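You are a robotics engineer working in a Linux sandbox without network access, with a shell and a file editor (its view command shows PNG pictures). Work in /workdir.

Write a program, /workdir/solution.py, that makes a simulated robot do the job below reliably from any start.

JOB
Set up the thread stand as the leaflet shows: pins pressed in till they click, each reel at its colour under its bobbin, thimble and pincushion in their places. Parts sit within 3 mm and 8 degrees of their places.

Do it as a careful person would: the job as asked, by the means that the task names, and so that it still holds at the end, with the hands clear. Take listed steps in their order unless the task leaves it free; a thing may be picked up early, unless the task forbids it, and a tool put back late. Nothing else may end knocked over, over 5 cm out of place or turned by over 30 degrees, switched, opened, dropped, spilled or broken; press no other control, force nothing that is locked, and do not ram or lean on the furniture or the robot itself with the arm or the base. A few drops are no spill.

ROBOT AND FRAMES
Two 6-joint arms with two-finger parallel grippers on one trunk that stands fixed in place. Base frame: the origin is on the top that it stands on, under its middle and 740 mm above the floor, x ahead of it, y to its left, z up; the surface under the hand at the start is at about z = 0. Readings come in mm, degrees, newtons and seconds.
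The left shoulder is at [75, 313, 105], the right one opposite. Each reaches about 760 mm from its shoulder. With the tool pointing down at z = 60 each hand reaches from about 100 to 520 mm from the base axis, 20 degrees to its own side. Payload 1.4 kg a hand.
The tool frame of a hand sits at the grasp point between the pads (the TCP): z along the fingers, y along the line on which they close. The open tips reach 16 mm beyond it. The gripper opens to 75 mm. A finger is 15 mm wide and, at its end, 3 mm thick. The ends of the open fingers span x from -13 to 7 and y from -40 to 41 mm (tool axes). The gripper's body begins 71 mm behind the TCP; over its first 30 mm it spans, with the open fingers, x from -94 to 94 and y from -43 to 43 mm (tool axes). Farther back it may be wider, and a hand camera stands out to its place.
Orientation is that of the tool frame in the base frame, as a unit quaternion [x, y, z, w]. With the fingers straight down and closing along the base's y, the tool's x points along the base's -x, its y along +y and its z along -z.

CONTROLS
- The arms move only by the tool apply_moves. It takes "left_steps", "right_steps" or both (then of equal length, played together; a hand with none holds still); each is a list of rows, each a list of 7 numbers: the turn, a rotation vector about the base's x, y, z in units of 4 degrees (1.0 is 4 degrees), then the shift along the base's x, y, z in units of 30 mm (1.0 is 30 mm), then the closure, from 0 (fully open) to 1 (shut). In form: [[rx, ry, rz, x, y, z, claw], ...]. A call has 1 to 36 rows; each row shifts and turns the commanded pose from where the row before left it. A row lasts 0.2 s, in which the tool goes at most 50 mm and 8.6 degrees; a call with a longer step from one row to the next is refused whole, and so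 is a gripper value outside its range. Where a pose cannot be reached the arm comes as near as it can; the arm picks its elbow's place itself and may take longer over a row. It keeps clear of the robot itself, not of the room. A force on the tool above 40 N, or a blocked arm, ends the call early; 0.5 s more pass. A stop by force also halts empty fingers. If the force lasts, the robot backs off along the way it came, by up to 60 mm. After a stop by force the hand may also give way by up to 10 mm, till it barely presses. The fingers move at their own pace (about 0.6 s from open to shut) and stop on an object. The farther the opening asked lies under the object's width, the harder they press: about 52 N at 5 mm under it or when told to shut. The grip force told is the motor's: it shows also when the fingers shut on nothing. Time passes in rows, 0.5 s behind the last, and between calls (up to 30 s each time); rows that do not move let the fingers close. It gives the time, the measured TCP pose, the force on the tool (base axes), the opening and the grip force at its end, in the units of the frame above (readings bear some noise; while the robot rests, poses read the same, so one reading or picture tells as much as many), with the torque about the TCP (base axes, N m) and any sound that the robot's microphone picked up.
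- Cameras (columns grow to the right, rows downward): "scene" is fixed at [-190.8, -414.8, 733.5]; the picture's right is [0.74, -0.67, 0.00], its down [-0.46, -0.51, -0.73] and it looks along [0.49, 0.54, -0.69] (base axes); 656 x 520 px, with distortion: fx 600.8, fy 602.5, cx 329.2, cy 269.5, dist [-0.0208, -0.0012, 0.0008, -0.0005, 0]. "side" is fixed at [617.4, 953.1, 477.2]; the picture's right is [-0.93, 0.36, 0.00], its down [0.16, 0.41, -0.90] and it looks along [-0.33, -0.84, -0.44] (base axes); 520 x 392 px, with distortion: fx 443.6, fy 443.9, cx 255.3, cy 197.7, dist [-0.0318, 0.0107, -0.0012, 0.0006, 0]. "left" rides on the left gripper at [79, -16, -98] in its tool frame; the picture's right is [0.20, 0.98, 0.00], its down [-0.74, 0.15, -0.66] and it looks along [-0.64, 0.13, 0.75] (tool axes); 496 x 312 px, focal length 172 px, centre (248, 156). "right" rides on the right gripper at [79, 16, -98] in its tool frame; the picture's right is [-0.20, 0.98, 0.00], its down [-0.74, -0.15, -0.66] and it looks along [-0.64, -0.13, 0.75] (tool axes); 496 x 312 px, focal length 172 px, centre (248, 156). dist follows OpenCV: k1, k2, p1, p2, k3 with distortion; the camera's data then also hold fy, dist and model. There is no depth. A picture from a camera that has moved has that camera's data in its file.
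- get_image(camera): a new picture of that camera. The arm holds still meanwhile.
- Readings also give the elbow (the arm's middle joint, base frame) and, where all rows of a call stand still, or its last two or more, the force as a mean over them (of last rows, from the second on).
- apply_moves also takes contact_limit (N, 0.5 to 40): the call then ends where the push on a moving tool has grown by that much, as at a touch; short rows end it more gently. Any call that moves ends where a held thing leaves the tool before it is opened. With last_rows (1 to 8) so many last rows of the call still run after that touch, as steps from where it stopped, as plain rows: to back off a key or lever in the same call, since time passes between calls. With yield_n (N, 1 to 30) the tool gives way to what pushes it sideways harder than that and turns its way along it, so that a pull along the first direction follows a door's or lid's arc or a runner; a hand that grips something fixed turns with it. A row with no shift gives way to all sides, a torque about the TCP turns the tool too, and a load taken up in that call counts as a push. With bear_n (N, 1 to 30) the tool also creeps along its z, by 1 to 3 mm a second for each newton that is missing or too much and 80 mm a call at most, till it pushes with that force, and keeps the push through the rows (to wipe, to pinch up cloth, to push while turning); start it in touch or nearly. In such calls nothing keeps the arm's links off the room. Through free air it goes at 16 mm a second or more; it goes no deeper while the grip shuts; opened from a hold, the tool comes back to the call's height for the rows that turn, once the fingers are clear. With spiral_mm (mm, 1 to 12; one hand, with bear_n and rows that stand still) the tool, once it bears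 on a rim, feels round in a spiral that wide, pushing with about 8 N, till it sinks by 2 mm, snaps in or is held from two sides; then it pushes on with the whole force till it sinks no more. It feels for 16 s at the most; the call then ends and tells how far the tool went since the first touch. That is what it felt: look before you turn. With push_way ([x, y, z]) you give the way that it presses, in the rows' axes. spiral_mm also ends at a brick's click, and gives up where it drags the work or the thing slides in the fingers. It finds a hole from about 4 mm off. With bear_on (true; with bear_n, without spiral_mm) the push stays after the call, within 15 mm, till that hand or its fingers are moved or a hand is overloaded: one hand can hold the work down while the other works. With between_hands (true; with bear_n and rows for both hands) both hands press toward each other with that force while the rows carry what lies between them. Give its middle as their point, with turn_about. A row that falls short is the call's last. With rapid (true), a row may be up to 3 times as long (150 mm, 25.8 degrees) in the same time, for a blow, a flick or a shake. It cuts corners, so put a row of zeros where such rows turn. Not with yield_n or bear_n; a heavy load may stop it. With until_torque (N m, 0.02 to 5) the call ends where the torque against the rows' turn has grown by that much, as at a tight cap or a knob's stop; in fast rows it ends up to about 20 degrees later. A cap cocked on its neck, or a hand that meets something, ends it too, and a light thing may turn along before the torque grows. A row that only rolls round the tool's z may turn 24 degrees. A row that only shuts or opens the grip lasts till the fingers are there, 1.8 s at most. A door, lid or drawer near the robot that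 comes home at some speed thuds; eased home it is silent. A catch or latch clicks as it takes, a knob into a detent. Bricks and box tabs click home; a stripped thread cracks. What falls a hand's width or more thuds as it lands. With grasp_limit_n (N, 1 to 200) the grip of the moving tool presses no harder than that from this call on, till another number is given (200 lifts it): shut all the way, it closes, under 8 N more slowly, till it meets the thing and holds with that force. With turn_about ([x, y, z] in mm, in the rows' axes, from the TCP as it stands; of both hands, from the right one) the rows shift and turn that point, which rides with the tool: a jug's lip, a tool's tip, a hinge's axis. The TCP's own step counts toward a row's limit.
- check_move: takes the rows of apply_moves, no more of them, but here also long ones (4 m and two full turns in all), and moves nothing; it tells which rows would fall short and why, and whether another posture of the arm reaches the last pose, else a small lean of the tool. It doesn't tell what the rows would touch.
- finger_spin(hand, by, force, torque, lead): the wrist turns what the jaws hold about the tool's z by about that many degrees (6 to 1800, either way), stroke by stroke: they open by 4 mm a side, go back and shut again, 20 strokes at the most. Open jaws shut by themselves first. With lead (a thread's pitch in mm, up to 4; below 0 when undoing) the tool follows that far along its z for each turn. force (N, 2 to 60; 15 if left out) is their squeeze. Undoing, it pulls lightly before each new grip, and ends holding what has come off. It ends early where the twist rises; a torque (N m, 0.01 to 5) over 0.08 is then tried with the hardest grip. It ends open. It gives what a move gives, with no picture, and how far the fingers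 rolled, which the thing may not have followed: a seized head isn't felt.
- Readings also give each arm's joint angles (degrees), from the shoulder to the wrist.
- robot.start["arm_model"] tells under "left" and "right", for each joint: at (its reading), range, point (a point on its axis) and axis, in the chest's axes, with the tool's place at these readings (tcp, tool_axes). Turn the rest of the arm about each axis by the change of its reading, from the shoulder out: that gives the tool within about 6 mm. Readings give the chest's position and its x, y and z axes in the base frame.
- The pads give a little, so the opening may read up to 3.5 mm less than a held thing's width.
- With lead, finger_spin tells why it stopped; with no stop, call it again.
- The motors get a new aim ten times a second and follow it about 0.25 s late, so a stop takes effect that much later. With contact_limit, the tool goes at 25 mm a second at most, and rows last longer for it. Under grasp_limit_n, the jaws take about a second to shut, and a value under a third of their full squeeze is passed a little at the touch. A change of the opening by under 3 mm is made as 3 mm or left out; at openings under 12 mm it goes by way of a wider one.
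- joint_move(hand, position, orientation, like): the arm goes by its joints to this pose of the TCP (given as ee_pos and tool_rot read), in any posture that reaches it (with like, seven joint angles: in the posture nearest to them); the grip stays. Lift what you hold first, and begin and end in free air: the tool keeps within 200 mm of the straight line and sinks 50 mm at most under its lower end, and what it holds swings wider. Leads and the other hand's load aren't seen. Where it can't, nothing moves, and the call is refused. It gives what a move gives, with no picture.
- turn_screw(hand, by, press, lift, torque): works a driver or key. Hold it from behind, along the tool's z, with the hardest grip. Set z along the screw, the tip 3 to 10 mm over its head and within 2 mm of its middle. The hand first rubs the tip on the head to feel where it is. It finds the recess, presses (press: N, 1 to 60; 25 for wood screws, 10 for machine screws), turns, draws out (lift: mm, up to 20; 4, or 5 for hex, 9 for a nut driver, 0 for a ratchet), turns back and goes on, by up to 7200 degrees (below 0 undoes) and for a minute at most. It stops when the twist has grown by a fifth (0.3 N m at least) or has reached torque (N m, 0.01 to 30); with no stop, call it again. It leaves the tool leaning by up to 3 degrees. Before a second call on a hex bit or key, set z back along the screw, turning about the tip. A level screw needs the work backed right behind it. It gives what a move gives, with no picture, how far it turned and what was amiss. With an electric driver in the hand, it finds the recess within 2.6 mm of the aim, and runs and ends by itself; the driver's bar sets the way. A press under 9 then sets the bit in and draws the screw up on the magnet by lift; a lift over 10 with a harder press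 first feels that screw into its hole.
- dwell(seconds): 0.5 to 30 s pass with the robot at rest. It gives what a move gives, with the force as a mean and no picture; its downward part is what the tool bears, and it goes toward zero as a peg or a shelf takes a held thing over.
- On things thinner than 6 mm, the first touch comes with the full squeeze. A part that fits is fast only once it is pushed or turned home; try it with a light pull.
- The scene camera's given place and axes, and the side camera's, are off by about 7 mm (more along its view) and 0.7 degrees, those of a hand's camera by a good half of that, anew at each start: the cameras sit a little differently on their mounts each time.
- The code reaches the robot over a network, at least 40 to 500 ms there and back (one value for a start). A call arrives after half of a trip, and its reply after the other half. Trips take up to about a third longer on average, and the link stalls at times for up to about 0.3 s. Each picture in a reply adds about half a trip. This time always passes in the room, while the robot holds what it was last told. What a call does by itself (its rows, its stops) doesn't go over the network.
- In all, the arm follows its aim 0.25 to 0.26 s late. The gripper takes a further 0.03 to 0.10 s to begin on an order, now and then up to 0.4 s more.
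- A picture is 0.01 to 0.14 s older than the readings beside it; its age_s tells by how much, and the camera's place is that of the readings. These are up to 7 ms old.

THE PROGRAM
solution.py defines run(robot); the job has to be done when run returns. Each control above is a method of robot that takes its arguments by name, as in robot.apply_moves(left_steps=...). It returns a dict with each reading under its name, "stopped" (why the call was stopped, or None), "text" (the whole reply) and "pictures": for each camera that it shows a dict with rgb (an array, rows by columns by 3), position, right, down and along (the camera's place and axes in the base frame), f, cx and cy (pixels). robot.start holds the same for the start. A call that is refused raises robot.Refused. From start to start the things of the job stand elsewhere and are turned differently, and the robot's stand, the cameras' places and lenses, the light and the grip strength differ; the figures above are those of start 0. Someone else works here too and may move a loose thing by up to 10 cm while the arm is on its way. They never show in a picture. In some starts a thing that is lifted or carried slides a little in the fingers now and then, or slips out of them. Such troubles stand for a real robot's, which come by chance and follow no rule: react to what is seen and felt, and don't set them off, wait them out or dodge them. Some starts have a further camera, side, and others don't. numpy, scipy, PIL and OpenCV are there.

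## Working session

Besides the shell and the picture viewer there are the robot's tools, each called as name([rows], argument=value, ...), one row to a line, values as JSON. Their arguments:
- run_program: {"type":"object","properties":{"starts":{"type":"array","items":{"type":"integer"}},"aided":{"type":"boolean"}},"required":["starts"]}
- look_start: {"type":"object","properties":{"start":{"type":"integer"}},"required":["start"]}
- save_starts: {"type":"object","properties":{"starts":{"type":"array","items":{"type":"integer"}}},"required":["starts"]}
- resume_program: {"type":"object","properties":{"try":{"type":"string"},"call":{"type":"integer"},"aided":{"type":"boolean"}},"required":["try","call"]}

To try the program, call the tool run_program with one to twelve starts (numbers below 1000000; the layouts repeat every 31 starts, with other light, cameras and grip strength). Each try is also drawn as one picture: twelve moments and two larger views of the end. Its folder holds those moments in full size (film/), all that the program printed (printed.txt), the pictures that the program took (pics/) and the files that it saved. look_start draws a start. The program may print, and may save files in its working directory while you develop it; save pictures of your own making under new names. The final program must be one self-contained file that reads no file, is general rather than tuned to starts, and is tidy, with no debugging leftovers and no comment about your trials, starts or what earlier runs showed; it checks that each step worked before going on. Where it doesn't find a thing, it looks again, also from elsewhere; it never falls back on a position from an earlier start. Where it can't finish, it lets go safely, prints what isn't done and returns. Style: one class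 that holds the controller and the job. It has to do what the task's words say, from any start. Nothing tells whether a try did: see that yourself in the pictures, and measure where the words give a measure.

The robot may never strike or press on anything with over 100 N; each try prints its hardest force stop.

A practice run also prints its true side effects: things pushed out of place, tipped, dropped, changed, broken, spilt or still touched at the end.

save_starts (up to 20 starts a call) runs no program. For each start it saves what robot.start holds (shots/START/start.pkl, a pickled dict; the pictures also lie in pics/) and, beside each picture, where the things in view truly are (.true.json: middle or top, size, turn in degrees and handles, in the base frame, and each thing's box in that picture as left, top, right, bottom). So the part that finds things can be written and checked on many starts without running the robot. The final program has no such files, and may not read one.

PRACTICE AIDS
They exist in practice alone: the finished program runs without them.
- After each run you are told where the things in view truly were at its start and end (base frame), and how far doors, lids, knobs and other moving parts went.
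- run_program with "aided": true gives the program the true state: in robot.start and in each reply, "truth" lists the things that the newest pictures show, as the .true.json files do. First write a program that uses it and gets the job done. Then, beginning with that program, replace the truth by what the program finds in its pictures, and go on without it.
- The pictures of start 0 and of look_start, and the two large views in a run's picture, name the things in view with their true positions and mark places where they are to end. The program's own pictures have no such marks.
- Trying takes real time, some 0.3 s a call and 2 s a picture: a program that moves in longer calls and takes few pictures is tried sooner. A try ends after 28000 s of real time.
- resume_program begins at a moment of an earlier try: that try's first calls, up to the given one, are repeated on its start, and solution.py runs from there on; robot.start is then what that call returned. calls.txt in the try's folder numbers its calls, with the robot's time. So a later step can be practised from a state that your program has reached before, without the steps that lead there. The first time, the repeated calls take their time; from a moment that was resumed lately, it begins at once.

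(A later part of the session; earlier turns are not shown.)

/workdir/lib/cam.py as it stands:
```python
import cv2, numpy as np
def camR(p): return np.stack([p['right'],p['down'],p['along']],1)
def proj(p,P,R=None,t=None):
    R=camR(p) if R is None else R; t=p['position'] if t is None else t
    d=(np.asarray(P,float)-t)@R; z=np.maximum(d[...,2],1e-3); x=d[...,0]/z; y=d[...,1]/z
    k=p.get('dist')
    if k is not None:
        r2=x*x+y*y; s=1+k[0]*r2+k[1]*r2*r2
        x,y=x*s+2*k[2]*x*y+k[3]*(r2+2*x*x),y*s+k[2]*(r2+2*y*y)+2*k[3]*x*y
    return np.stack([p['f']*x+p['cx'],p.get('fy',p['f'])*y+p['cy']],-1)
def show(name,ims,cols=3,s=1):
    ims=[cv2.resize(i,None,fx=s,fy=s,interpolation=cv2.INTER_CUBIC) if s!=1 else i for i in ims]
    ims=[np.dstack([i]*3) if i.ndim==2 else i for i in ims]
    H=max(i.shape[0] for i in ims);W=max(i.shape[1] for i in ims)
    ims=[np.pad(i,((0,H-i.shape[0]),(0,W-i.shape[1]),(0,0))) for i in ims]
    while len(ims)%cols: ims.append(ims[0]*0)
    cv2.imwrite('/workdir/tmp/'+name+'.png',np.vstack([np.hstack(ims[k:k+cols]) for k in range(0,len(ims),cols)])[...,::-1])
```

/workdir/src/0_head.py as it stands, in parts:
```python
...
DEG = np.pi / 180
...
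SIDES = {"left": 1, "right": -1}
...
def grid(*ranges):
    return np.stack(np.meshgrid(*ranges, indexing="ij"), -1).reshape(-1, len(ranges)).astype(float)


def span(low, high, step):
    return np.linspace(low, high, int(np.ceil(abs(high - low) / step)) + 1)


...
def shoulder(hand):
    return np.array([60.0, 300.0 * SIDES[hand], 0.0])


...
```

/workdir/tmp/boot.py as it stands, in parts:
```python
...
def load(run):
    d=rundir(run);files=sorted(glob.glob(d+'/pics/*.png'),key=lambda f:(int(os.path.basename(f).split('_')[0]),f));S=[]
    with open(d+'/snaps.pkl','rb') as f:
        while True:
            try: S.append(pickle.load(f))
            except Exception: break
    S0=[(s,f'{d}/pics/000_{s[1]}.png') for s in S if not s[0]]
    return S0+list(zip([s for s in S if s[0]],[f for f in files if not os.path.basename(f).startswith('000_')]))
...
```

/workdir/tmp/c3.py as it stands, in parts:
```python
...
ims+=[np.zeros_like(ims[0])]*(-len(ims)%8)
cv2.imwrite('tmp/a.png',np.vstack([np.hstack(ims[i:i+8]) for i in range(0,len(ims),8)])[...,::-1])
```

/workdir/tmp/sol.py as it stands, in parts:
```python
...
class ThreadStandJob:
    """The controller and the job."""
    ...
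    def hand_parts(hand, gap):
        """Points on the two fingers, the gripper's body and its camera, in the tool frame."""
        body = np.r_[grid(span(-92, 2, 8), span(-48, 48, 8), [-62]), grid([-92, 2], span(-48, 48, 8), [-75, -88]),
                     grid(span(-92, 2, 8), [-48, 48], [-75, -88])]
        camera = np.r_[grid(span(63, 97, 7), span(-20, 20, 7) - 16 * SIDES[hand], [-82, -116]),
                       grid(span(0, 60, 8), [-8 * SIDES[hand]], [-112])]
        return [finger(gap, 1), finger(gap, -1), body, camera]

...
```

```bash
cd /workdir && cat src/3_vision.py
```

```text
    # ---------------------------------------------------------------- pictures

    def view_of(self, name, picture):
        """A picture with its camera's data, white-balanced on the table."""
        view = Record(name=name, focal=np.array([picture["f"], picture.get("fy", picture["f"])]),
                      centre=np.array([picture["cx"], picture["cy"]]) - 0.5,
                      lens=np.array(picture.get("dist", np.zeros(5))), maps={},
                      told=(picture["position"], np.stack([picture[k] for k in ("right", "down", "along")], 1)),
                      joints=self.arms[name].joints if name in SIDES else None)
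        self.aim(view)
        image = picture["rgb"].astype(np.float32)
        tables = self.gains.setdefault(name, [])
        if len(tables) < 7:
            colours = sample(image, project(view, grid(span(40, 460, 12), span(-600, 600, 12), [0]))[None])[0]
            colours = colours[(colours.max(1) > 90) & (colours.min(1) > 0.6 * colours.max(1))]
            tables.append(np.median(colours, 0) if len(colours) > 30 else TABLE_COLOUR)
        view.image = image * (TABLE_COLOUR / np.median(tables, 0)).astype(np.float32)
        view.size = np.array(image.shape[1::-1])
        self.mask_arms(view)
        return view

    def mask_arms(self, view):
        """Marks the pixels that the arms cover. The camera's own fingers are kept apart."""
        view.arms, view.fingers = np.zeros(view.image.shape[:2], np.uint8), {}
        corners = unit(grid([-1, 0, 1], [-1, 0, 1], [-1, 0, 1]))
        for hand, arm in self.arms.items():
            place, tool = self.tool_pose(hand)
            parts = [project(view, place + part[::3] @ tool.T) for part in self.hand_parts(hand, arm.gap)]
            balls = self.arm_balls(self.true_joints(hand), self.base(hand))[:-1]
            if hand == view.name:
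                for side in (1, -1):
                    edge = project(view, place + finger(arm.gap, side) @ tool.T)
                    view.fingers[side] = paint(np.zeros_like(view.arms), edge, margin=1)
                parts, balls = parts[2:3], balls[:5]
            for pixels in parts:
                paint(view.arms, pixels, margin=0 if hand == view.name else 5)
            for ball in balls:
                paint(view.arms, project(view, ball[:3] + corners * ball[3]), margin=3)

    def class_map(self, view, label):
        """One where a pixel belongs to a colour class, minus one elsewhere."""
        if not view.maps:
            view.maps["hsv"] = cv2.split(cv2.cvtColor(view.image / 255, cv2.COLOR_RGB2HSV))
        if label not in view.maps:
            hue, saturation, value = view.maps["hsv"]
            blueness = (view.image[..., 2] - view.image[..., 0]) / (255 * value + 5)
            if label in HUES:
                low, high, least = HUES[label]
                inside = ((hue - low) % 360 < high - low) & (saturation > least) & (value > 0.12)
            elif label in ("white", "steel"):
                inside = (blueness > -0.105) & (saturation < 0.3) & (value > (0.5 if label == "white" else 0.2))
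            elif label == "table":
                inside = (blueness < -0.09) & (saturation < 0.36) & (value > 0.3)
            elif label in ("dull", "odd"):
                inside = (np.maximum(self.class_map(view, "table"), self.class_map(view, "wood")) > 0) ^ (label == "odd")
            elif label == "dark":
                inside = (value < 0.42) & (blueness > -0.3)
            else:
                inside = value < 0.68 * cv2.blur(value, (15, 15))
            view.maps[label] = np.where(inside, 1, -1).astype(np.float32)
        return view.maps[label]

    def clear_of(self, view, thing, foot, axis, owners, solids):
        """One where nothing is expected between the camera and a thing, zero elsewhere."""
        hidden, middle = view.arms.copy(), foot + axis * thing.height / 2
        if view.fingers:
            place, tool = view.tool
            gap, local, eye = self.arms[view.name].gap, (middle - place) @ tool, (view.place - place) @ tool
            for side, mask in view.fingers.items():
                if max(side * local[1], side * eye[1]) > gap / 2 - 1:
                    hidden |= mask
            load = self.arms[view.name].load
            if load and load is not thing:
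                for _, _, pixels in self.outline(view, load, *self.pose_of(load)):
                    paint(hidden, pixels, margin=3)
        steps = span(0.02, 1.4, 0.02)
        line = view.place + steps[:, None] * (middle - view.place)
        apart = prism_distance(line[:, None], solids, flat=True)
        near = prism_distance(line[:, None], solids).min(0) < thing.height / 2 + thing.radius + 12
        inside = apart[np.searchsorted(steps, 0.995)] < 0
        ahead = (steps[apart.argmin(0)] < 0.99) & (solids[:, 7] > min(foot[2], middle[2]) + 2)
        for k in np.flatnonzero(near & np.where(inside, solids[:, 6] > middle[2], ahead)):
            if owners[k] is not thing:
                paint(hidden, project(view, prism_corners(solids[k])), margin=1)
        return (1 - hidden).astype(np.float32)

    @staticmethod
    def outline(view, thing, foot, axis):
        """A thing's parts from the farthest to the nearest: class, points on its rings, their pixels."""
        angles = np.arange(32) * np.pi / 16
        circle = 1.003 * np.c_[np.cos(angles), np.sin(angles)] @ across(axis)
        parts = []
        for label, rings in BARE.get(thing.kind, []) * bool(axis[2] < 0.7 or thing.kind == "pin" and thing.hand) \
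                + SHAPES[thing.kind]:
            points = np.concatenate([foot + axis * z + circle * radius for radius, z in rings])
            parts.append((thing.colour if label == "own" else label, points, project(view, points)))
        return parts[::1 if axis @ (view.place - foot) > thing.height / 2 else -1]

    def locate(self, view, thing, foot, axis, reach, clear):
        """Slides a thing's colour template over the picture, by up to reach pixels."""
        parts = self.outline(view, thing, foot, axis)
        pixels = np.concatenate([p for _, _, p in parts])
        if not np.isfinite(pixels).all() or np.ptp(pixels, axis=0).max() > 250:
            return Record(foot=foot, quality=0.0, visible=0.0)
        corner = np.floor(pixels.min(0)) - 4
        size = (np.ceil(pixels.max(0)) + 5 - corner).astype(int)
        canvas = np.zeros(size[::-1] * 3, np.uint8)
        for k, (_, _, outline) in enumerate(parts):
            paint(canvas, (outline - corner) * 3 + 1, k + 1)
        body = (canvas > 0).astype(np.uint8)
        ring = cv2.dilate(body, np.ones((21, 21), np.uint8)) - cv2.dilate(body, np.ones((7, 7), np.uint8))
        labels = list(dict.fromkeys(label for label, _, _ in parts if label))
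        regions = [(label, 0.7 / len(labels), np.isin(canvas, [k + 1 for k, p in enumerate(parts) if p[0] == label]))
                   for label in labels] + [({"pincushion": "red", "thimble": "odd"}.get(thing.kind, labels[0]), -0.3, ring)]
        reach = int(np.ceil(reach))
        shift = np.c_[np.eye(2), reach - corner]

        def crop(image):
            return cv2.warpAffine(image, shift, tuple(map(int, size + 2 * reach)), flags=cv2.INTER_NEAREST)

        clear, score, visible = crop(clear), 0, 0
        for label, weight, region in regions:
            template = cv2.resize(region.astype(np.float32), tuple(map(int, size)), interpolation=cv2.INTER_AREA)
            template /= max(template.sum(), 1e-3)
            score = score + weight * cv2.matchTemplate(crop(self.class_map(view, label)) * clear, template,
                                                       cv2.TM_CCORR)
            visible = visible + abs(weight) * cv2.matchTemplate(clear, template, cv2.TM_CCORR)
        offsets = grid(*[np.arange(-reach, reach + 1)] * 2)[:, ::-1]
        quality = ((score + 0.03) / (visible + 0.06)).ravel()
        best = np.argmax((1.2 * score / (visible + 0.2)).ravel() - 0.05 * (length(offsets) / reach) ** 2)
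        middle = foot + axis * thing.height / 2
        depth = (middle - view.place) @ view.axes[:, 2]
        moved = view.place + ray(view, project(view, middle) + offsets[best]) * depth - middle
        return Record(foot=foot + moved, quality=quality[best], visible=min(visible.ravel()[best], 1.0),
                      expected=visible[reach, reach])

    def contour(self, view, thing, foot, axis, clear):
        """Points on a thing's visible edges, with the edges' normals in the picture."""
        points, normals, covers = [], [], []
        for _, rings, pixels in self.outline(view, thing, foot, axis)[::-1]:
            if not np.isfinite(pixels).all():
                continue
            hull = cv2.convexHull(pixels.astype(np.float32), returnPoints=False)[:, 0]
            loop = np.r_[hull, hull[0]]
            sides = np.diff(pixels[loop], axis=0)
            arc = np.r_[0, np.cumsum(length(sides))]
            at = np.linspace(0, arc[-1], int(np.clip(arc[-1] / 2.5, 12, 48)), endpoint=False)
            side = np.clip(np.searchsorted(arc, at, "right") - 1, 0, len(sides) - 1)
            share = (at - arc[side]) / np.maximum(length(sides[side]), 1e-6)
            edge = rings[loop[side]] + share[:, None] * (rings[loop[side + 1]] - rings[loop[side]])
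            outward, where = unit(sides[:, ::-1] * [1, -1]), project(view, edge)
            keep = np.ones(len(at), bool)
            for normal, level in covers:
                keep &= (where @ normal.T - level).max(1) > 1.0
            probes = where[:, None] + outward[side][:, None] * np.array([-1.0, 0, 1.5])[:, None]
            keep &= sample(clear, probes).min(1) > 0.5
            points.append(edge[keep])
            normals.append(outward[side][keep])
            covers.append((outward, (outward * pixels[hull]).sum(1)))
        return (np.concatenate(points), np.concatenate(normals)) if points else (np.zeros((0, 3)), np.zeros((0, 2)))

    @staticmethod
    def trace(view, pixels, normals, reach):
        """The strongest change of colour near each pixel, along its normal: its offset and its strength."""
        steps = np.arange(-reach - 1, reach + 1.01, 0.5)
        profile = sample(view.image, pixels[:, None] + normals[:, None] * steps[:, None])
        change = length(profile[:, 2:] - profile[:, :-2])
        peaks = (change[:, 1:-1] >= change[:, :-2]) & (change[:, 1:-1] >= change[:, 2:])
        best = np.argmax(peaks * np.sqrt(change[:, 1:-1]) * np.exp(-0.5 * (steps[2:-2] / reach) ** 2), 1)
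        rows = np.arange(len(pixels))
        before, peak, after = (change[rows, best + k] for k in range(3))
        offset = steps[2 + best] + np.clip(0.25 * (after - before) / np.maximum(2 * peak - before - after, 1e-3),
                                           -0.25, 0.25)
        return offset, np.clip((peak - 4) / 14, 0, 1) * peaks[rows, best]

    def fit(self, view, thing, foot, axis, clear, slack, pivot):
        """Fits a thing's edges. Each row of slack is a likely shift and turn about the pivot."""
        def posed(amounts):
            twist = amounts @ slack
            return pivot + twist[:3] + spin(twist[3:]) @ (foot - pivot), spin(twist[3:]) @ axis

        amounts = np.zeros(len(slack))
        for reach in (2.5, 1.5, 1.5):
            points, normals = self.contour(view, thing, *posed(amounts), clear)
            if len(points) < 7:
                return None
            pixels = project(view, points)
            offset, strength = self.trace(view, pixels, normals, reach)
            nudged = points + 0.01 * (slack[:, None, :3] + np.cross(slack[:, None, 3:], points - pivot))
            slope = ((project(view, nudged) - pixels) * normals).sum(-1).T / 0.01
            step, noise = np.zeros(len(slack)), 0.3 * np.sqrt(max(len(points) / 14, 1))
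            for width in (reach, 0.8, 0.5, 0.5):
                weight = strength / (1 + ((offset - slope @ step) / width) ** 2) / noise ** 2
                scatter = np.linalg.inv(slope.T * weight @ slope + np.eye(len(slack)))
                step = scatter @ (slope.T * weight @ offset - amounts)
            amounts = amounts + step
        foot, axis = posed(amounts)
        lever = slack[:, :3] + np.cross(slack[:, 3:], foot + axis * thing.height / 2 - pivot)
        return Record(foot=foot, axis=axis, scatter=lever.T @ scatter @ lever, amounts=amounts,
                      support=np.mean(strength * (np.abs(offset - slope @ step) < 0.7)))

    def measure(self, view, thing, foot, axis, reach, room):
        """Looks for a thing near an expected pose; gives how well it matched and the fit, if any."""
        clear = self.clear_of(view, thing, foot, axis, *room)
        match = self.locate(view, thing, foot, axis, reach, clear)
        if match.visible < 0.36 or match.quality < 0.45:
            return match, None
        middle = match.foot + axis * thing.height / 2
        sight = middle - view.place
        slack = np.zeros((5, 6))
        slack[:2, :3], slack[2, :3] = across(unit(sight)) * length(sight) * 4 / view.focal[0], 0.06 * sight
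        slack[3:, 3:] = across(axis) * DEG if axis[2] > 0.7 else [8 * DEG * UP, DEG * np.cross(axis, UP)]
        fit = self.fit(view, thing, match.foot, axis, clear, slack, middle)
        sound = fit and fit.support > (0.8 if thing.kind == "mast" else 0.35) and abs(fit.amounts[2]) < 4
        return match, fit if sound else None

    def sighting_of(self, view, thing, fit):
        play = 2.5 if thing.done and thing.kind != "pin" else 1.5 * (thing.kind == "mast")
        sighting = self.sighting(view, thing.frame, thing.foot + thing.axis * thing.height / 2,
                                 fit.foot + fit.axis * thing.height / 2, fit.scatter + np.eye(3) * play ** 2,
                                 0.45 if thing.own else 0.25)
        sighting.thing, sighting.axis = thing, fit.axis
        return sighting

    def see(self, view, sought=None):
        """Corrects the filter by the known things in a picture and looks for those that are missing."""
        prior, sightings, tried, absent, kept = (self.state.copy(), self.spread.copy()), [], {}, {}, []
        self.aim(view)
        for _ in range(3):
            room, count = self.solids(), len(sightings)
            for k, thing in enumerate(self.things):
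                if not thing.frame.known or thing.hand or any(s.thing is thing for s in sightings):
                    continue
                local, slope = self.predict(view, thing.frame, thing.foot + thing.axis * thing.height / 2)
                pixel = project(view, self.middle_of(thing))
                scale = view.focal[0] / max(local[2], 1)
                if not (np.abs(pixel - view.size / 2) < view.size / 2).all() or scale * thing.radius < 1.6:
                    continue
                lateral = np.c_[np.eye(2), -local[:2] / local[2]] @ slope
                doubt = 3 * np.sqrt(np.linalg.eigvalsh(lateral @ self.spread @ lateral.T)[-1]) + 2
                limit = {"hole": 14, "pin": 22, "mast": 12 * (view.name in SIDES and local[2] < 400)}.get(thing.kind, 120)
                if doubt > min(limit, 0.6 * tried.get(k, np.inf)):
                    continue
                tried[k] = doubt
                match, fit = self.measure(view, thing, *self.pose_of(thing), min(doubt * scale + 1, 70), room)
                absent[k] = match.visible > 0 and match.expected > 0.7 and match.quality < 0.3
                if fit:
                    sightings.append(self.sighting_of(view, thing, fit))
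            if len(sightings) == count:
                break
            self.state, self.spread = prior[0].copy(), prior[1].copy()
            kept = self.correct(view, sightings)
            marks = [s for s in kept if s.frame is self.stand]
            if 0 < len(marks) < 3 and self.spread_of(self.stand, prior[1]) > 12:
                self.state, self.spread = prior[0].copy(), prior[1].copy()
                kept = self.correct(view, [s for s in kept if s.frame is not self.stand])
        view.seen = [sighting.thing for sighting in kept]
        for sighting, thing in zip(kept, view.seen):
            if thing.axis[2] < 0.7 and view.name in SIDES:
                thing.axis = unit(sighting.axis * [1, 1, 0]) @ self.frame_pose(thing.frame)[1]
                thing.foot = sighting.point - thing.axis * thing.height / 2
        for k in tried:
            thing = self.things[k]
            if thing in view.seen:
                thing.sightings, thing.misses = thing.sightings + (view.name in SIDES), 0
                if thing.sightings:
                    self.widen(self.middle_of(thing), 200)
            elif absent[k] or thing is sought or any(s.thing is thing for s in sightings):
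                thing.misses += 1
        self.discover(view)
        view.maps.clear()

    def discover(self, view):
        """Looks all over a picture for loose things whose place is unknown or in doubt."""
        wanted = [t for t in self.parts if t.frame is t.own and not t.hand and t not in view.seen
                  and (t.misses or not t.frame.known or view.name in SIDES and t.sightings < 2)]
        if not wanted or not self.leaflet.known:
            return
        owners, solids = room = self.solids(wanted)
        taken, furniture = view.arms.copy(), np.zeros_like(view.arms)
        for owner, solid in zip(owners, solids):
            paint(furniture if owner is self.stand or owner is self.holder else taken,
                  project(view, prism_corners(solid)), margin=2)
        for dot in self.dots:
            paint(taken, self.outline(view, dot, *self.pose_of(dot))[0][2], margin=1)
        for mask in view.fingers.values():
            taken |= mask
        for thing in wanted:
            label = thing.colour or {"pincushion": "red", "thimble": "steel"}.get(thing.kind, "brass")
            _, _, stats, centres = cv2.connectedComponentsWithStats((self.class_map(view, label) > 0).astype(np.uint8))
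            covered = taken if thing.fallen else taken | furniture
            fits = [self.identify(view, thing, centre, stat[4], room) for stat, centre in zip(stats[1:], centres[1:])
                    if stat[4] > 5 and not covered[int(centre[1]), int(centre[0])]]
            best = max(filter(None, fits), key=lambda fit: fit.score, default=None)
            if best:
                self.leave_loose(thing, best.rest, best.axis, 40)
                self.correct(view, [self.sighting_of(view, thing, best)])
                thing.sightings = int(view.name in SIDES)
                view.seen.append(thing)
                for _, _, pixels in self.outline(view, thing, *self.pose_of(thing)):
                    paint(taken, pixels, margin=2)

    def resting(self, view, thing, pixel, axis):
        """The foot of a thing that rests on the table or the furniture with its middle at a pixel."""
        owners, solids = self.solids(self.parts)
        tops = solids[[owner is self.stand or owner is self.holder for owner in owners]]
        half = axis * thing.height / 2
        for floor in [*np.sort(tops[:, 7])[::-1] * thing.fallen, 0]:
            middle = at_height(view, pixel, floor - self.floor_under(thing, -half, axis))
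            if (prism_distance(middle, tops, flat=True)[tops[:, 7] == floor] < 0).any():
                break
        return middle - half

    def identify(self, view, thing, pixel, area, room):
        """The best fit of a thing to a patch of its colour, or None. One that has fallen may lie any way."""
        foot = self.resting(view, thing, pixel, UP)
        scale = view.focal[0] / max((foot - view.place) @ view.axes[:, 2], 1)
        size = scale ** 2 * thing.radius * np.hypot(2 * thing.height, np.pi * thing.radius)
        around = project(view, foot + unit(grid([-1, 0, 1], [-1, 0, 1], [0])) * (thing.radius + 22))[None]
        if not (foot[0] > -130 and min(length(foot - shoulder(hand)) for hand in SIDES) < 700
                and scale * thing.radius > 2 and 0.08 < area / size < 1.8
                and (foot[2] > 1 or sample(np.maximum(self.class_map(view, "table"), 0), around).mean() > 0.3)):
            return None
        headings = np.arange(0, 180 if thing.kind in ALIKE else 360, 10 if thing.kind == "pin" else 20) * DEG
        best, reach = None, scale * max(thing.radius, thing.height / 3) + 2
        for axis in [UP, *turn(2, headings)[:, :, 0]][:None if thing.fallen else 1]:
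            match, fit = self.measure(view, thing, self.resting(view, thing, pixel, axis), axis, reach, room)
            if fit and match.quality > 0.6 and match.visible > 0.7 and fit.support > 0.5 and abs(fit.amounts[2]) < 2.5:
                fit.score, fit.axis = match.quality + fit.support, UP if axis[2] else unit(fit.axis * [1, 1, 0])
                fit.rest = self.resting(view, thing, project(view, fit.foot + fit.axis * thing.height / 2), fit.axis)
                best = fit if not best or fit.score > best.score else best
        rivals = [t for t in self.parts if best and t is not thing and t.kind not in ("pin", "thimble")
                  and (t.colour or "red") == (thing.colour or thing.kind == "pincushion" and "red")]
        for rival in rivals:
            other = self.locate(view, rival, self.resting(view, rival, pixel, UP), UP, scale * rival.height / 2,
                                1 - view.arms.astype(np.float32))
            if other.quality > best.score - best.support:
                return None
        return best

    def search(self, views, pattern, low, high, yaws):
        """The pose (x, y, yaw) at which a pattern of (class, weight, points) matches the views best."""
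        cell, origin = 3.0, np.array(low) - 330.0
        xs, ys = (np.arange(a, b + 350, 5 * cell) + 2 * cell for a, b in zip(origin, high))
        shape = 5 * len(xs), 5 * len(ys)
        layers = [(np.zeros(shape, np.float32), np.array(points, float)[:, :2]) for _, _, points in pattern]
        for view in views:
            for (layer, _), (label, weight, points) in zip(layers, pattern):
                votes = self.class_map(view, label) * view.clear
                if label not in ("wood", "dark", "table"):
                    votes = cv2.dilate(np.maximum(votes, 0), np.ones((3, 3)))
                pixels = project(view, grid(xs, ys, [points[0][2]])).reshape(len(xs), len(ys), 2)
                layer += sample(votes, cv2.resize(pixels.astype(np.float32), shape[::-1])) * weight / len(points)
            view.maps.clear()

        def scores(places, yaw, blurred):
            total = 0
            for layer, (_, points) in zip(blurred, layers):
                index = np.round((places[:, None] + points @ turn(2, yaw)[:2, :2].T - origin) / cell).astype(int)
                total = total + layer[index[..., 0], index[..., 1]].sum(1)
            return total

        def best_of(places, angles, blurred):
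            table = np.array([scores(places, yaw, blurred) for yaw in angles])
            return sorted(((row.max(), *places[row.argmax()], yaw) for row, yaw in zip(table, angles)), reverse=True)

        rough = best_of(grid(span(low[0], high[0], 12), span(low[1], high[1], 12)), yaws,
                        [cv2.blur(layer, (5, 5)) for layer, _ in layers])
        sharp = [cv2.blur(layer, (2, 2)) for layer, _ in layers]
        _, *pose = max(best_of(grid(x + span(-12, 12, 2), y + span(-12, 12, 2)), yaw + span(-4, 4, 1) * DEG,
                                   sharp)[0] for _, x, y, yaw in rough[:10])
        return np.array(pose)

    def find_furniture(self, views, frames):
        """Finds the leaflet, the stand or the pins' holder by their colours and shapes."""
        def patch(label, weight, aside, heights):
            return [(label, weight / len(heights),
                     grid([b * np.sin(LEAFLET_LEAN)], -span(*aside, 25), [round(b * np.cos(LEAFLET_LEAN))]))
                    for b in heights]

        def border(half_x, half_y, z):
            return np.r_[grid(span(-half_x, half_x, 25), [-half_y, half_y], [z]),
                         grid([-half_x, half_x], span(-half_y, half_y, 25), [z])]

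        for frame in frames:
            owners, solids = self.solids()
            for view in views:
                self.aim(view)
                hidden = view.arms.copy()
                for mask in view.fingers.values():
                    hidden |= mask
                for owner, solid in zip(owners, solids):
                    if owner is None or owner is self.stand and frame is not owner:
                        paint(hidden, project(view, prism_corners(solid)), margin=3)
                view.clear = 1 - hidden
            if frame is self.stand:
                pattern = [("wood", 1, border(129, 67, 4)), ("wood", 1, border(129, 67, 24)),
                           ("wood", 1, border(129, 30, 48) + [0, 37, 0]), ("wood", -0.7, border(165, 105, 24))]
                pattern += [(c, 0.25, [dot // 1]) for c, dot in zip(COLOURS, DOTS)]
                pose = self.search(views, pattern, (100, -420), (560, 420), np.arange(0, 360, 5) * DEG)
                self.set_frame(frame, pose, [20, 20, 4 * DEG])
            elif frame is self.holder:
                pins = [pin.foot for pin in self.pins if pin.frame is frame and not pin.hand]
                pattern = [("dark", 1, border(70, 40, 20)), ("dark", 1, border(70, 40, 4)),
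                           ("dark", -1, border(100, 70, 20))]
                pattern += [("brass", len(pins) / 9, np.array(pins) * [1, 1, 0] + UP * z) for z in (24, 48, 72) if pins]
                pose = self.search(views, pattern, (60, -650), (680, 450), np.arange(0, 360, 5) * DEG)
                spread = 4 if any(view.name in SIDES for view in views) else 20
                self.set_frame(frame, pose, [spread, spread, 2.5 * DEG])
            else:
                pattern = (patch("wood", 2, (62, 188), (34, 64, 95)) + patch("wood", 1, (-65, 15), (34, 64))
                           + patch("wood", 0.4, (-175, -135), (190,)) + patch("wood", -1, (-90, 200), (10, 125))
                           + patch("table", -1, (-195, 195), (10, 125, 285)))
                pose = self.search(views, pattern, (280, -480), (780, 480), np.arange(-80, 81, 4) * DEG)
                self.set_frame(frame, pose, [10, 10, 3 * DEG])
            self.widen(self.frame_pose(frame)[0], 200)

    def calibrate_camera(self, view):
        """Finds where a hand's camera sits on its mount from the tips of the open fingers."""
        arm, grey = self.arms[view.name], view.image.mean(-1)
        place, tool = view.tool
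        sightings = []
        for side in (-1, 1):
            nominal = tip = np.array([7, side * (arm.gap / 2 + 1.45), 16.0])
            for half in (16, 7, 7):
                z, y = np.mgrid[half:-half - 0.01:-0.25, -half:half + 0.01:0.25]
                patch = sample(grey, project(view, place + (tip + np.stack([0 * y, y, z], -1)) @ tool.T))
                ground, black = np.percentile(patch, [70, 2])
                cover = np.clip((ground - patch) / max(ground - black, 1), 0, 1)
                _, blobs = cv2.connectedComponents((cover > 0.5).astype(np.uint8))
                own = blobs == 1 + np.argmax(np.bincount(blobs[-1], minlength=2)[1:])
                own = cv2.dilate(own.astype(np.uint8), np.ones((9, 9), np.uint8))
                width = np.clip((cover - 0.15) / 0.7, 0, 1) * own
                row = np.argmax(width.sum(1) > 4.8)
                if row == 0 or ground < 100:
                    return
                end = np.interp(4.8, width.sum(1)[row - 1:row + 1], z[row - 1:row + 1, 0])
                tip = tip + [0, np.average(y, weights=width * (z > end - 3)), end]
            if np.std(patch[own == 0]) > 14:
                return
            seen = place + tool @ tip
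            sightings.append(self.sighting(view, None, nominal, seen, np.outer(*[seen - view.place] * 2), 0.4))
        arm.tips_seen += len(self.correct(view, sightings)) == 2
```

```bash
cd /workdir; cat tmp/x_guard.py; cat tmp/g1.py tmp/g2.py; cat lib/dev.py lib/ed.py
```

```text
def guard_distance(hand, place, tool, gap):
    q = inverse(place - shoulder(hand), tool)
    if not np.isfinite(q).all() or (q < LIMITS[0] + 2 * DEG).any() or (q > LIMITS[1] - 2 * DEG).any() or q[2] < -60 * DEG: return None, q
    w = chain(q)[0][4]
    if w[0] * np.cos(q[0]) + w[1] * np.sin(q[0]) < 50: return None, q
    P = (place + np.concatenate(ThreadStandJob.hand_parts(hand, gap)) @ tool.T)[None]
    B = ThreadStandJob.arm_balls(q[None], shoulder(hand))
    return min(ThreadStandJob.from_solids(P, B, body_solids(map(shoulder, SIDES)))[0],
               ThreadStandJob.from_arms(P, B, np.array([[0, 0, -900., 1]]))[0]), q
def main(s):
    hand = 'left' if s.robot.start['left_ee_pos'][1] > 400 else 'right'
    rng = np.random.default_rng(int(hand == 'left')); s.get_in_step(hand); arm = s.arms[hand]; out = []; t0 = time.time()
    while len(out) < 420 and time.time() - t0 < 800:
        mast = len(out) % 2; c = np.zeros(3) if mast else shoulder(hand)
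        a = rng.uniform(-np.pi, np.pi); d = np.array([np.cos(a), np.sin(a), 0])
        tool = attitude(rng.uniform(0, 2 * np.pi), rng.uniform(-60, 70) * DEG) @ turn(0, rng.normal(0, 15) * DEG)
        gap = rng.choice([0., 37., 45.]); z = rng.uniform(12, 40) if rng.random() < .7 else rng.uniform(40, 150)
        ok = False
        for r in np.arange(330, 30, -6.):
            D, q = guard_distance(hand, c + d * r + z * UP, tool, gap)
            if D is not None and D < 4: ok = True; break
        if not ok or r > 200: continue
        line = [c + d * (r + k) + z * UP for k in np.arange(54, -15, -3.)]
        Ds = [guard_distance(hand, p, tool, gap) for p in line]
        if any(D is None for D, _ in Ds) or Ds[0][0] < 25: continue
        q0 = Ds[0][1]; high = inverse(line[0] + 70 * UP + 20 * d - shoulder(hand), tool)
        if not np.isfinite(high).all(): continue
        high = np.clip(high, LIMITS[0] + 2 * DEG, LIMITS[1] - 2 * DEG)
        fold = np.r_[high[0], FOLDED[1:4], high[4:]]
        path = [*np.linspace(arm.command, fold, 6)[1:], *np.linspace(fold, high, 6)[1:], (high + q0) / 2, *[q for _, q in Ds]]
        arm.opening = gap
        try: text = s.robot.check_move(**{hand + '_steps': s.rows_for(hand, path)})['text']
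        except s.robot.Refused as e: text = 'refused ' + str(e)
        out.append((hand, mast, tool, gap, line, len(path) - len(line), text))
    pickle.dump(out, open('guard.pkl', 'wb')); print(len(out), time.time() - t0)
Dev.main = main
import sys,re;sys.path[:0]=['/workdir/lib']
from dev import *
def parts_dist(hand,place,tool,gap,far):
    q=inverse(place-shoulder(hand),tool);P=[place+p@tool.T for p in ThreadStandJob.hand_parts(hand,gap)];B=ThreadStandJob.arm_balls(q,shoulder(hand))
    so=body_solids(map(shoulder,SIDES));names=['foot','cap','neck']+['tube']*(len(so)-7)+['plateL','colL','plateR','colR'];out=[]
    for pn,p in zip(('f+','f-','body','cam'),P):
        for sn,s in zip(names,so): out.append((prism_distance(p,s).min(),pn,sn))
        for k in range(7): out.append(((length(p-B[k,:3])-B[k,3]).min(),pn,'upper%d'%k))
    for k in range(7,15):
        for sn,s in zip(names,so): out.append((prism_distance(B[k,:3],s)-B[k,3],'ball%d'%k,sn))
        if k>=11:
            for j in range(4): out.append((length(B[k,:3]-B[j,:3])-B[k,3]-B[j,3],'ball%d'%k,'upper%d'%j))
    out.sort();seen=[];res=[]
    for d,a,b in out:
        if (a,b) not in seen: seen.append((a,b));res.append('%s/%s %.0f'%(a,b,d))
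    return (q/DEG).round(),res[:4]
if __name__=='__main__':
  for run in sys.argv[1:]:
    log,st=logof(run);cmd={};print(run);done=set()
    for n,name,k,r in log:
        if name=='joint_move': cmd[k['hand']]=[np.array(k['position']),Rotation.from_quat(k['orientation']).as_matrix()]
        for h in SIDES:
            rows=k.get(h+'_steps')
            if rows is None: continue
            p,R=cmd[h];poses=[(p,R)]
            for row in np.array(rows): p=p+row[3:6]*30;R=spin(row[:3]*4*DEG)@R;poses.append((p,R))
            if name=='apply_moves':
                cmd[h]=[p,R]
                if 'out of reach' in r['text']: print('  ',n,'APPLY',re.findall(r'[^\n]*out of reach[^\n]*',r['text'])[0][:230],*parts_dist(h,p,R,75*(1-rows[-1][6]),None))
            elif 'fall short' in r['text']:
                i,d=re.search(r'\(row (\d+):.*?short by ([\d.]+)',r['text']).groups();i=int(i);d=float(d)
                stop=poses[i][0]-unit(poses[i][0]-poses[i-1][0])*d;key=tuple(poses[-1][0].round())
                if key in done: continue
                done.add(key);print('  ',n,h,i,len(rows),d,stop.round(),'z',poses[i][1][:,2].round(2),*parts_dist(h,stop,poses[i][1],75*(1-rows[-1][6]),None))
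import sys,re;sys.path[:0]=['/workdir/lib','/workdir/tmp']
from dev import *
from collections import Counter
from g1 import parts_dist
C=Counter();B=[]
for s in (0,1):
    for hand,mast,tool,gap,line,n0,text in pickle.load(open(f'runs/017_start{s}/guard.pkl','rb')):
        m=re.search(r'\(row (\d+): ([^;]*); short by ([\d.]+) mm and ([\d.]+)',text)
        if not m: C[text[:50]]+=1;B.append((hand,mast,tool,gap,line[-1],None,line));continue
        i=int(m[1])-1-n0;C[m[2],'early' if i<1 else 'ok']+=1
        if i>=1 and 'body' in m[2]: B.append((hand,mast,tool,gap,line[i],(float(m[3]),float(m[4])),line))
print(C);pickle.dump(B,open('tmp/guardB.pkl','wb'))
G={}
for hand,mast,tool,gap,p,short,line in B:
    q,r=parts_dist(hand,p,tool,gap,None);a,d=r[0].split();G.setdefault((mast,a.replace('f+','f').replace('f-','f').rstrip('LR'),short is None),[]).append((float(d),short))
for k in sorted(G): print(k,len(G[k]),np.percentile([d for d,_ in G[k]],[0,10,50,90,100]),np.median([s for _,s in G[k]],0) if not k[2] else '')
import sys,glob,pickle,json,time,os
sys.path[:0]=['/workdir/lib','/workdir/tmp']
def source(): return ''.join(open(f).read() for f in sorted(glob.glob('/workdir/src/[0-9]*.py')))
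if not os.path.exists('/workdir/tmp/sol.py') or open('/workdir/tmp/sol.py').read()!=source(): open('/workdir/tmp/sol%d'%os.getpid(),'w').write(source());os.replace('/workdir/tmp/sol%d'%os.getpid(),'/workdir/tmp/sol.py')
from sol import *
from cam import show
from tr import truth
np.set_printoptions(precision=2,suppress=True,linewidth=170)
def poly(im,px,s,col,o=(0,0)):
    px=px[np.isfinite(px[:,0])]
    if len(px)>2: cv2.polylines(im,[np.round(cv2.convexHull(((px-o+.5)*s-.5).astype(np.float32))*16).astype(np.int32)],True,col,1,cv2.LINE_AA,4)
def draw(J,v,s=1,box=None,solids=True):
    im=np.clip(v.image,0,255).astype(np.uint8);m=v.arms.copy()
    for f in v.fingers.values(): m|=f
    o=np.array(box[:2] if box else (0,0))
    if box: im=im[box[1]:box[3],box[0]:box[2]];m=m[box[1]:box[3],box[0]:box[2]]
    im=cv2.resize(im,None,fx=s,fy=s,interpolation=cv2.INTER_CUBIC);m=cv2.resize(m,im.shape[1::-1],interpolation=cv2.INTER_NEAREST)
    cv2.drawContours(im,cv2.findContours(m,cv2.RETR_LIST,cv2.CHAIN_APPROX_NONE)[0],-1,(255,128,0),1)
    if solids:
      for ow,so in zip(*J.solids(J.parts)): poly(im,project(v,prism_corners(so)),s,(0,200,255),o)
    for t in J.things:
        if t.frame.known or t.hand:
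            seen=any(t is u for u in getattr(v,'seen',[]))
            for _,_,px in J.outline(v,t,*J.pose_of(t)): poly(im,px,s,(0,255,0) if seen else (255,0,255) if t.hand else (255,0,0),o)
    return im
def tname(t): return {'reel':f'{t.colour} cotton reel','bobbin':f'{t.colour} wound bobbin','pincushion':'red pincushion','thimble':'steel thimble'}.get(t.kind)
def rundir(n): return '/workdir/runs/'+(n if 'start' in n else n.replace('_','_start'))
def snaps(run,calls=None,names=None):
    d=rundir(run)
    files=sorted([f for f in glob.glob(d+'/pics/*.png') if not os.path.basename(f).startswith('000_')],key=lambda f:int(os.path.basename(f).split('_')[0]))
    gi=[int(l.split()[0]) for l in open(d+'/calls.txt') if 'get_image' in l];fmap=dict(zip(gi[::-1],files[::-1]))
    with open(d+'/snaps.pkl','rb') as f:
        while True:
            try: n,name,pic,st,tr=pickle.load(f)
            except Exception: return
            if calls is not None and n not in calls or names and name not in names: continue
            fn=fmap.get(n,'') if n else f'{d}/pics/000_{name}.png'
            if not os.path.exists(fn): continue
            pic['rgb']=cv2.imread(fn)[...,::-1].copy()
            J=ThreadStandJob.__new__(ThreadStandJob);J.__dict__=st;J.n=n;J.truth=tr
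            J.robot=Record(get_image=lambda camera,p=pic:{'pictures':{camera:p}},n=n)
            yield J,name,pic
def logof(run): return pickle.load(open(rundir(run)+'/log.pkl','rb'))
def sub(f,a,b):
    f='/workdir/src/'+[n for n in sorted(__import__('os').listdir('/workdir/src')) if n.startswith(str(f))][0]
    s=open(f).read();assert s.count(a)==1,(f,s.count(a),a);open(f,'w').write(s.replace(a,b))
def between(f,a,b,new):
    f='/workdir/src/'+[n for n in sorted(__import__('os').listdir('/workdir/src')) if n.startswith(str(f))][0]
    s=open(f).read();i=s.index(a);j=s.index(b,i+len(a)) if b else len(s);open(f,'w').write(s[:i]+new+s[j:])
```

```bash
cd /workdir && cat > tmp/g3.py <<'E'
import sys,re;sys.path[:0]=['/workdir/lib','/workdir/tmp']
from dev import *
B=pickle.load(open('tmp/guardB.pkl','rb'))
print(len(B), sum(b[5] is None for b in B))
t=pickle.load(open('runs/017_start0/guard.pkl','rb'))
print(t[3][-1]);print(t[8][-1])
ims=[]
for mast in (1,0):
  row=[]
  for z0,z1 in ((0,15),(15,35),(35,60),(60,100),(100,150)):
    im=np.full((360,360,3),255,np.uint8)
    for hand,m,tool,gap,p,short,line in B:
        if m!=mast: continue
        i=[k for k,l in enumerate(line) if l is p or np.allclose(l,p)][0]
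        free=line[i-2] if short else line[i]
        c=np.zeros(3) if mast else shoulder(hand)
        for part,col in zip(ThreadStandJob.hand_parts(hand,gap)[:3],((255,0,0),(255,0,0),(0,160,0))):
            P=free+part@tool.T-c
            P=P[(P[:,2]>=z0)&(P[:,2]<z1)]
            if not mast: P=P*[1,SIDES[hand],1]
            for x,y,_ in P:
                u,v=int(180-y*1.2),int(180-x*1.2)
                if 0<=u<360 and 0<=v<360: im[v,u]=col
    for r in (50,100): cv2.circle(im,(180,180),int(r*1.2),(0,0,255),1)
    cv2.putText(im,f'{"mast" if mast else "base"} {z0}-{z1}',(5,15),0,.5,(0,0,0))
    row.append(im)
  ims.append(np.concatenate(row,1))
cv2.imwrite('tmp/a.png',np.concatenate(ims)[...,::-1])
E
python tmp/g3.py
```

```text
792 143
left hand would fall short: row 30, 31, 32, 33, 34 (row 30: the arm would meet the robot's body; short by 4.0 mm and 0.0 degrees; no clear posture reaches the last pose from here; it does with the tool turned by [-22.0, 20.0, 4.0] degrees about the base axes)
left hand would fall short: row 23, 24, 25, 26, 27, 28, 29, 30, 31, 32, 33, 34 (row 23: the arm would meet the robot's body; short by 3.0 mm and 0.0 degrees; no clear posture reaches the last pose from here)
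```

View /workdir/tmp/a.png

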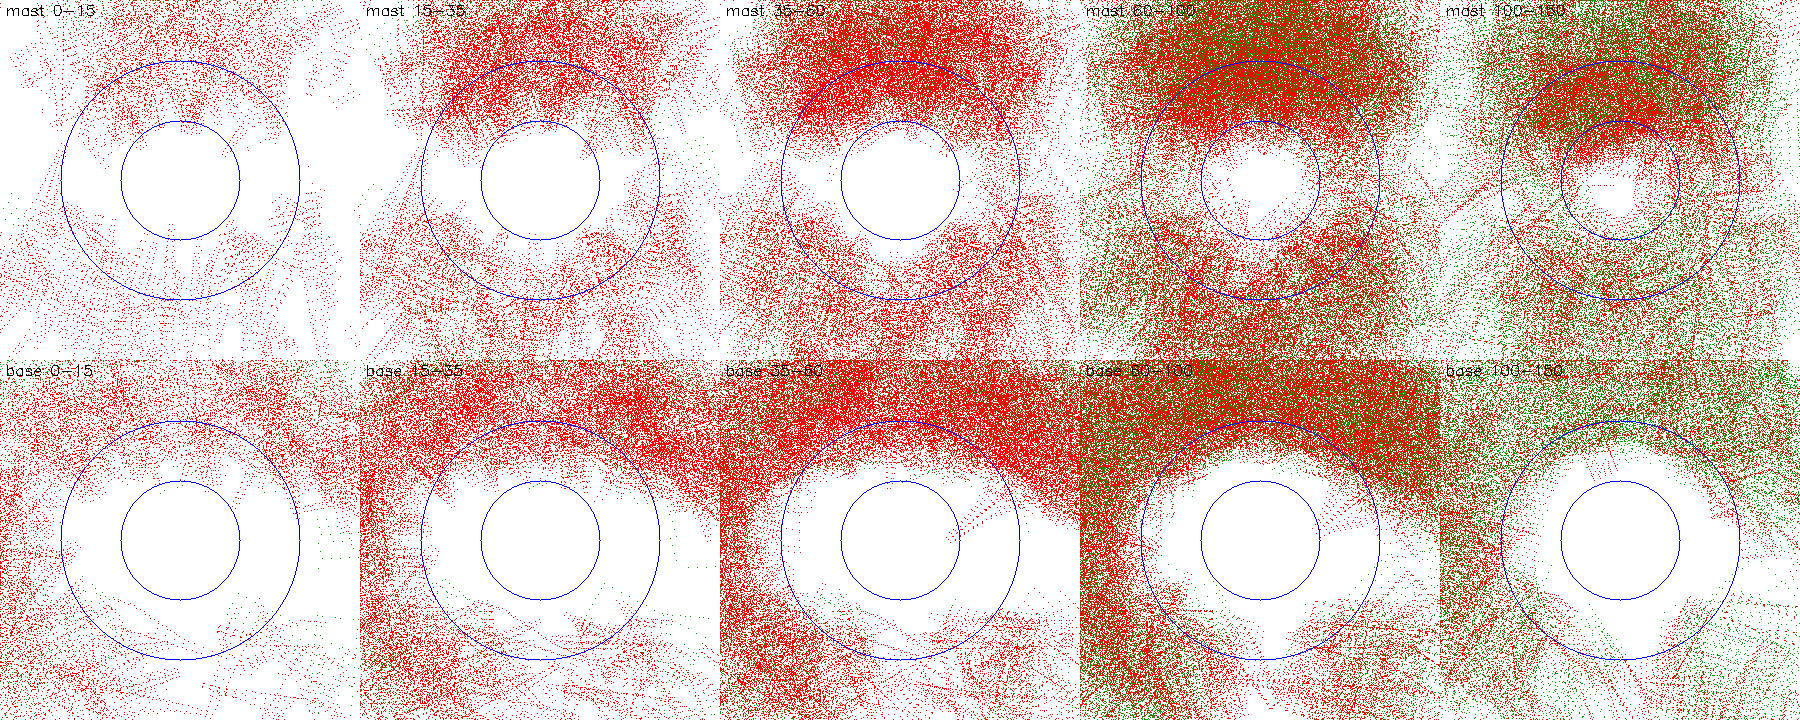

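```bash
cd /workdir && cat > tmp/g4.py <<'E'
import sys,re;sys.path[:0]=['/workdir/lib','/workdir/tmp']
from dev import *
B=pickle.load(open('tmp/guardB.pkl','rb'))
def cyl(r,z0,z1,sh=0):
    g=grid(np.arange(0,360,6)*DEG,span(z0,z1,5));return np.c_[r*np.cos(g[:,0])+sh*(g[:,1]-60),r*np.sin(g[:,0]),g[:,1]]
mastP=np.r_[cyl(50,0,45),cyl(40,45,60),cyl(30,60,100),cyl(18,100,300,-.33)]
baseP=np.r_[cyl(40,0,140)]
ims=[]
for mast in (1,0):
  row=[]
  for z0,z1 in ((0,25),(-25,0),(-50,-25),(-75,-50),(-105,-75),(-140,-105)):
    im=np.full((330,300,3),255,np.uint8)
    for hand,m,tool,gap,p,short,line in B:
        if m!=mast: continue
        i=[k for k,l in enumerate(line) if l is p or np.allclose(l,p)][0]
        free=line[i-2] if short else line[i]
        P=((mastP if mast else baseP+shoulder(hand))-free)@tool
        P=P[(P[:,2]>=z0)&(P[:,2]<z1)]*[1,SIDES[hand],1]
        u,v=(150+P[:,1]*1.2).astype(int),(140-P[:,0]*1.2).astype(int);k=(u>=0)&(u<300)&(v>=0)&(v<330)
        im[v[k],u[k]]=(255,0,0) if gap==0 else (0,0,255)
    for part in ThreadStandJob.hand_parts('left',37):
        P=part[(part[:,2]>=z0)&(part[:,2]<z1)]
        for x,y,_ in P: cv2.circle(im,(int(150+y*1.2),int(140-x*1.2)),1,(0,200,0),-1)
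    cv2.putText(im,f'{"mast" if mast else "base"} {z0}..{z1}',(5,15),0,.5,(0,0,0))
    row.append(im)
  ims.append(np.concatenate(row,1))
cv2.imwrite('tmp/a.png',np.concatenate(ims)[...,::-1])
E
python tmp/g4.py
```

```text
(no output)
```

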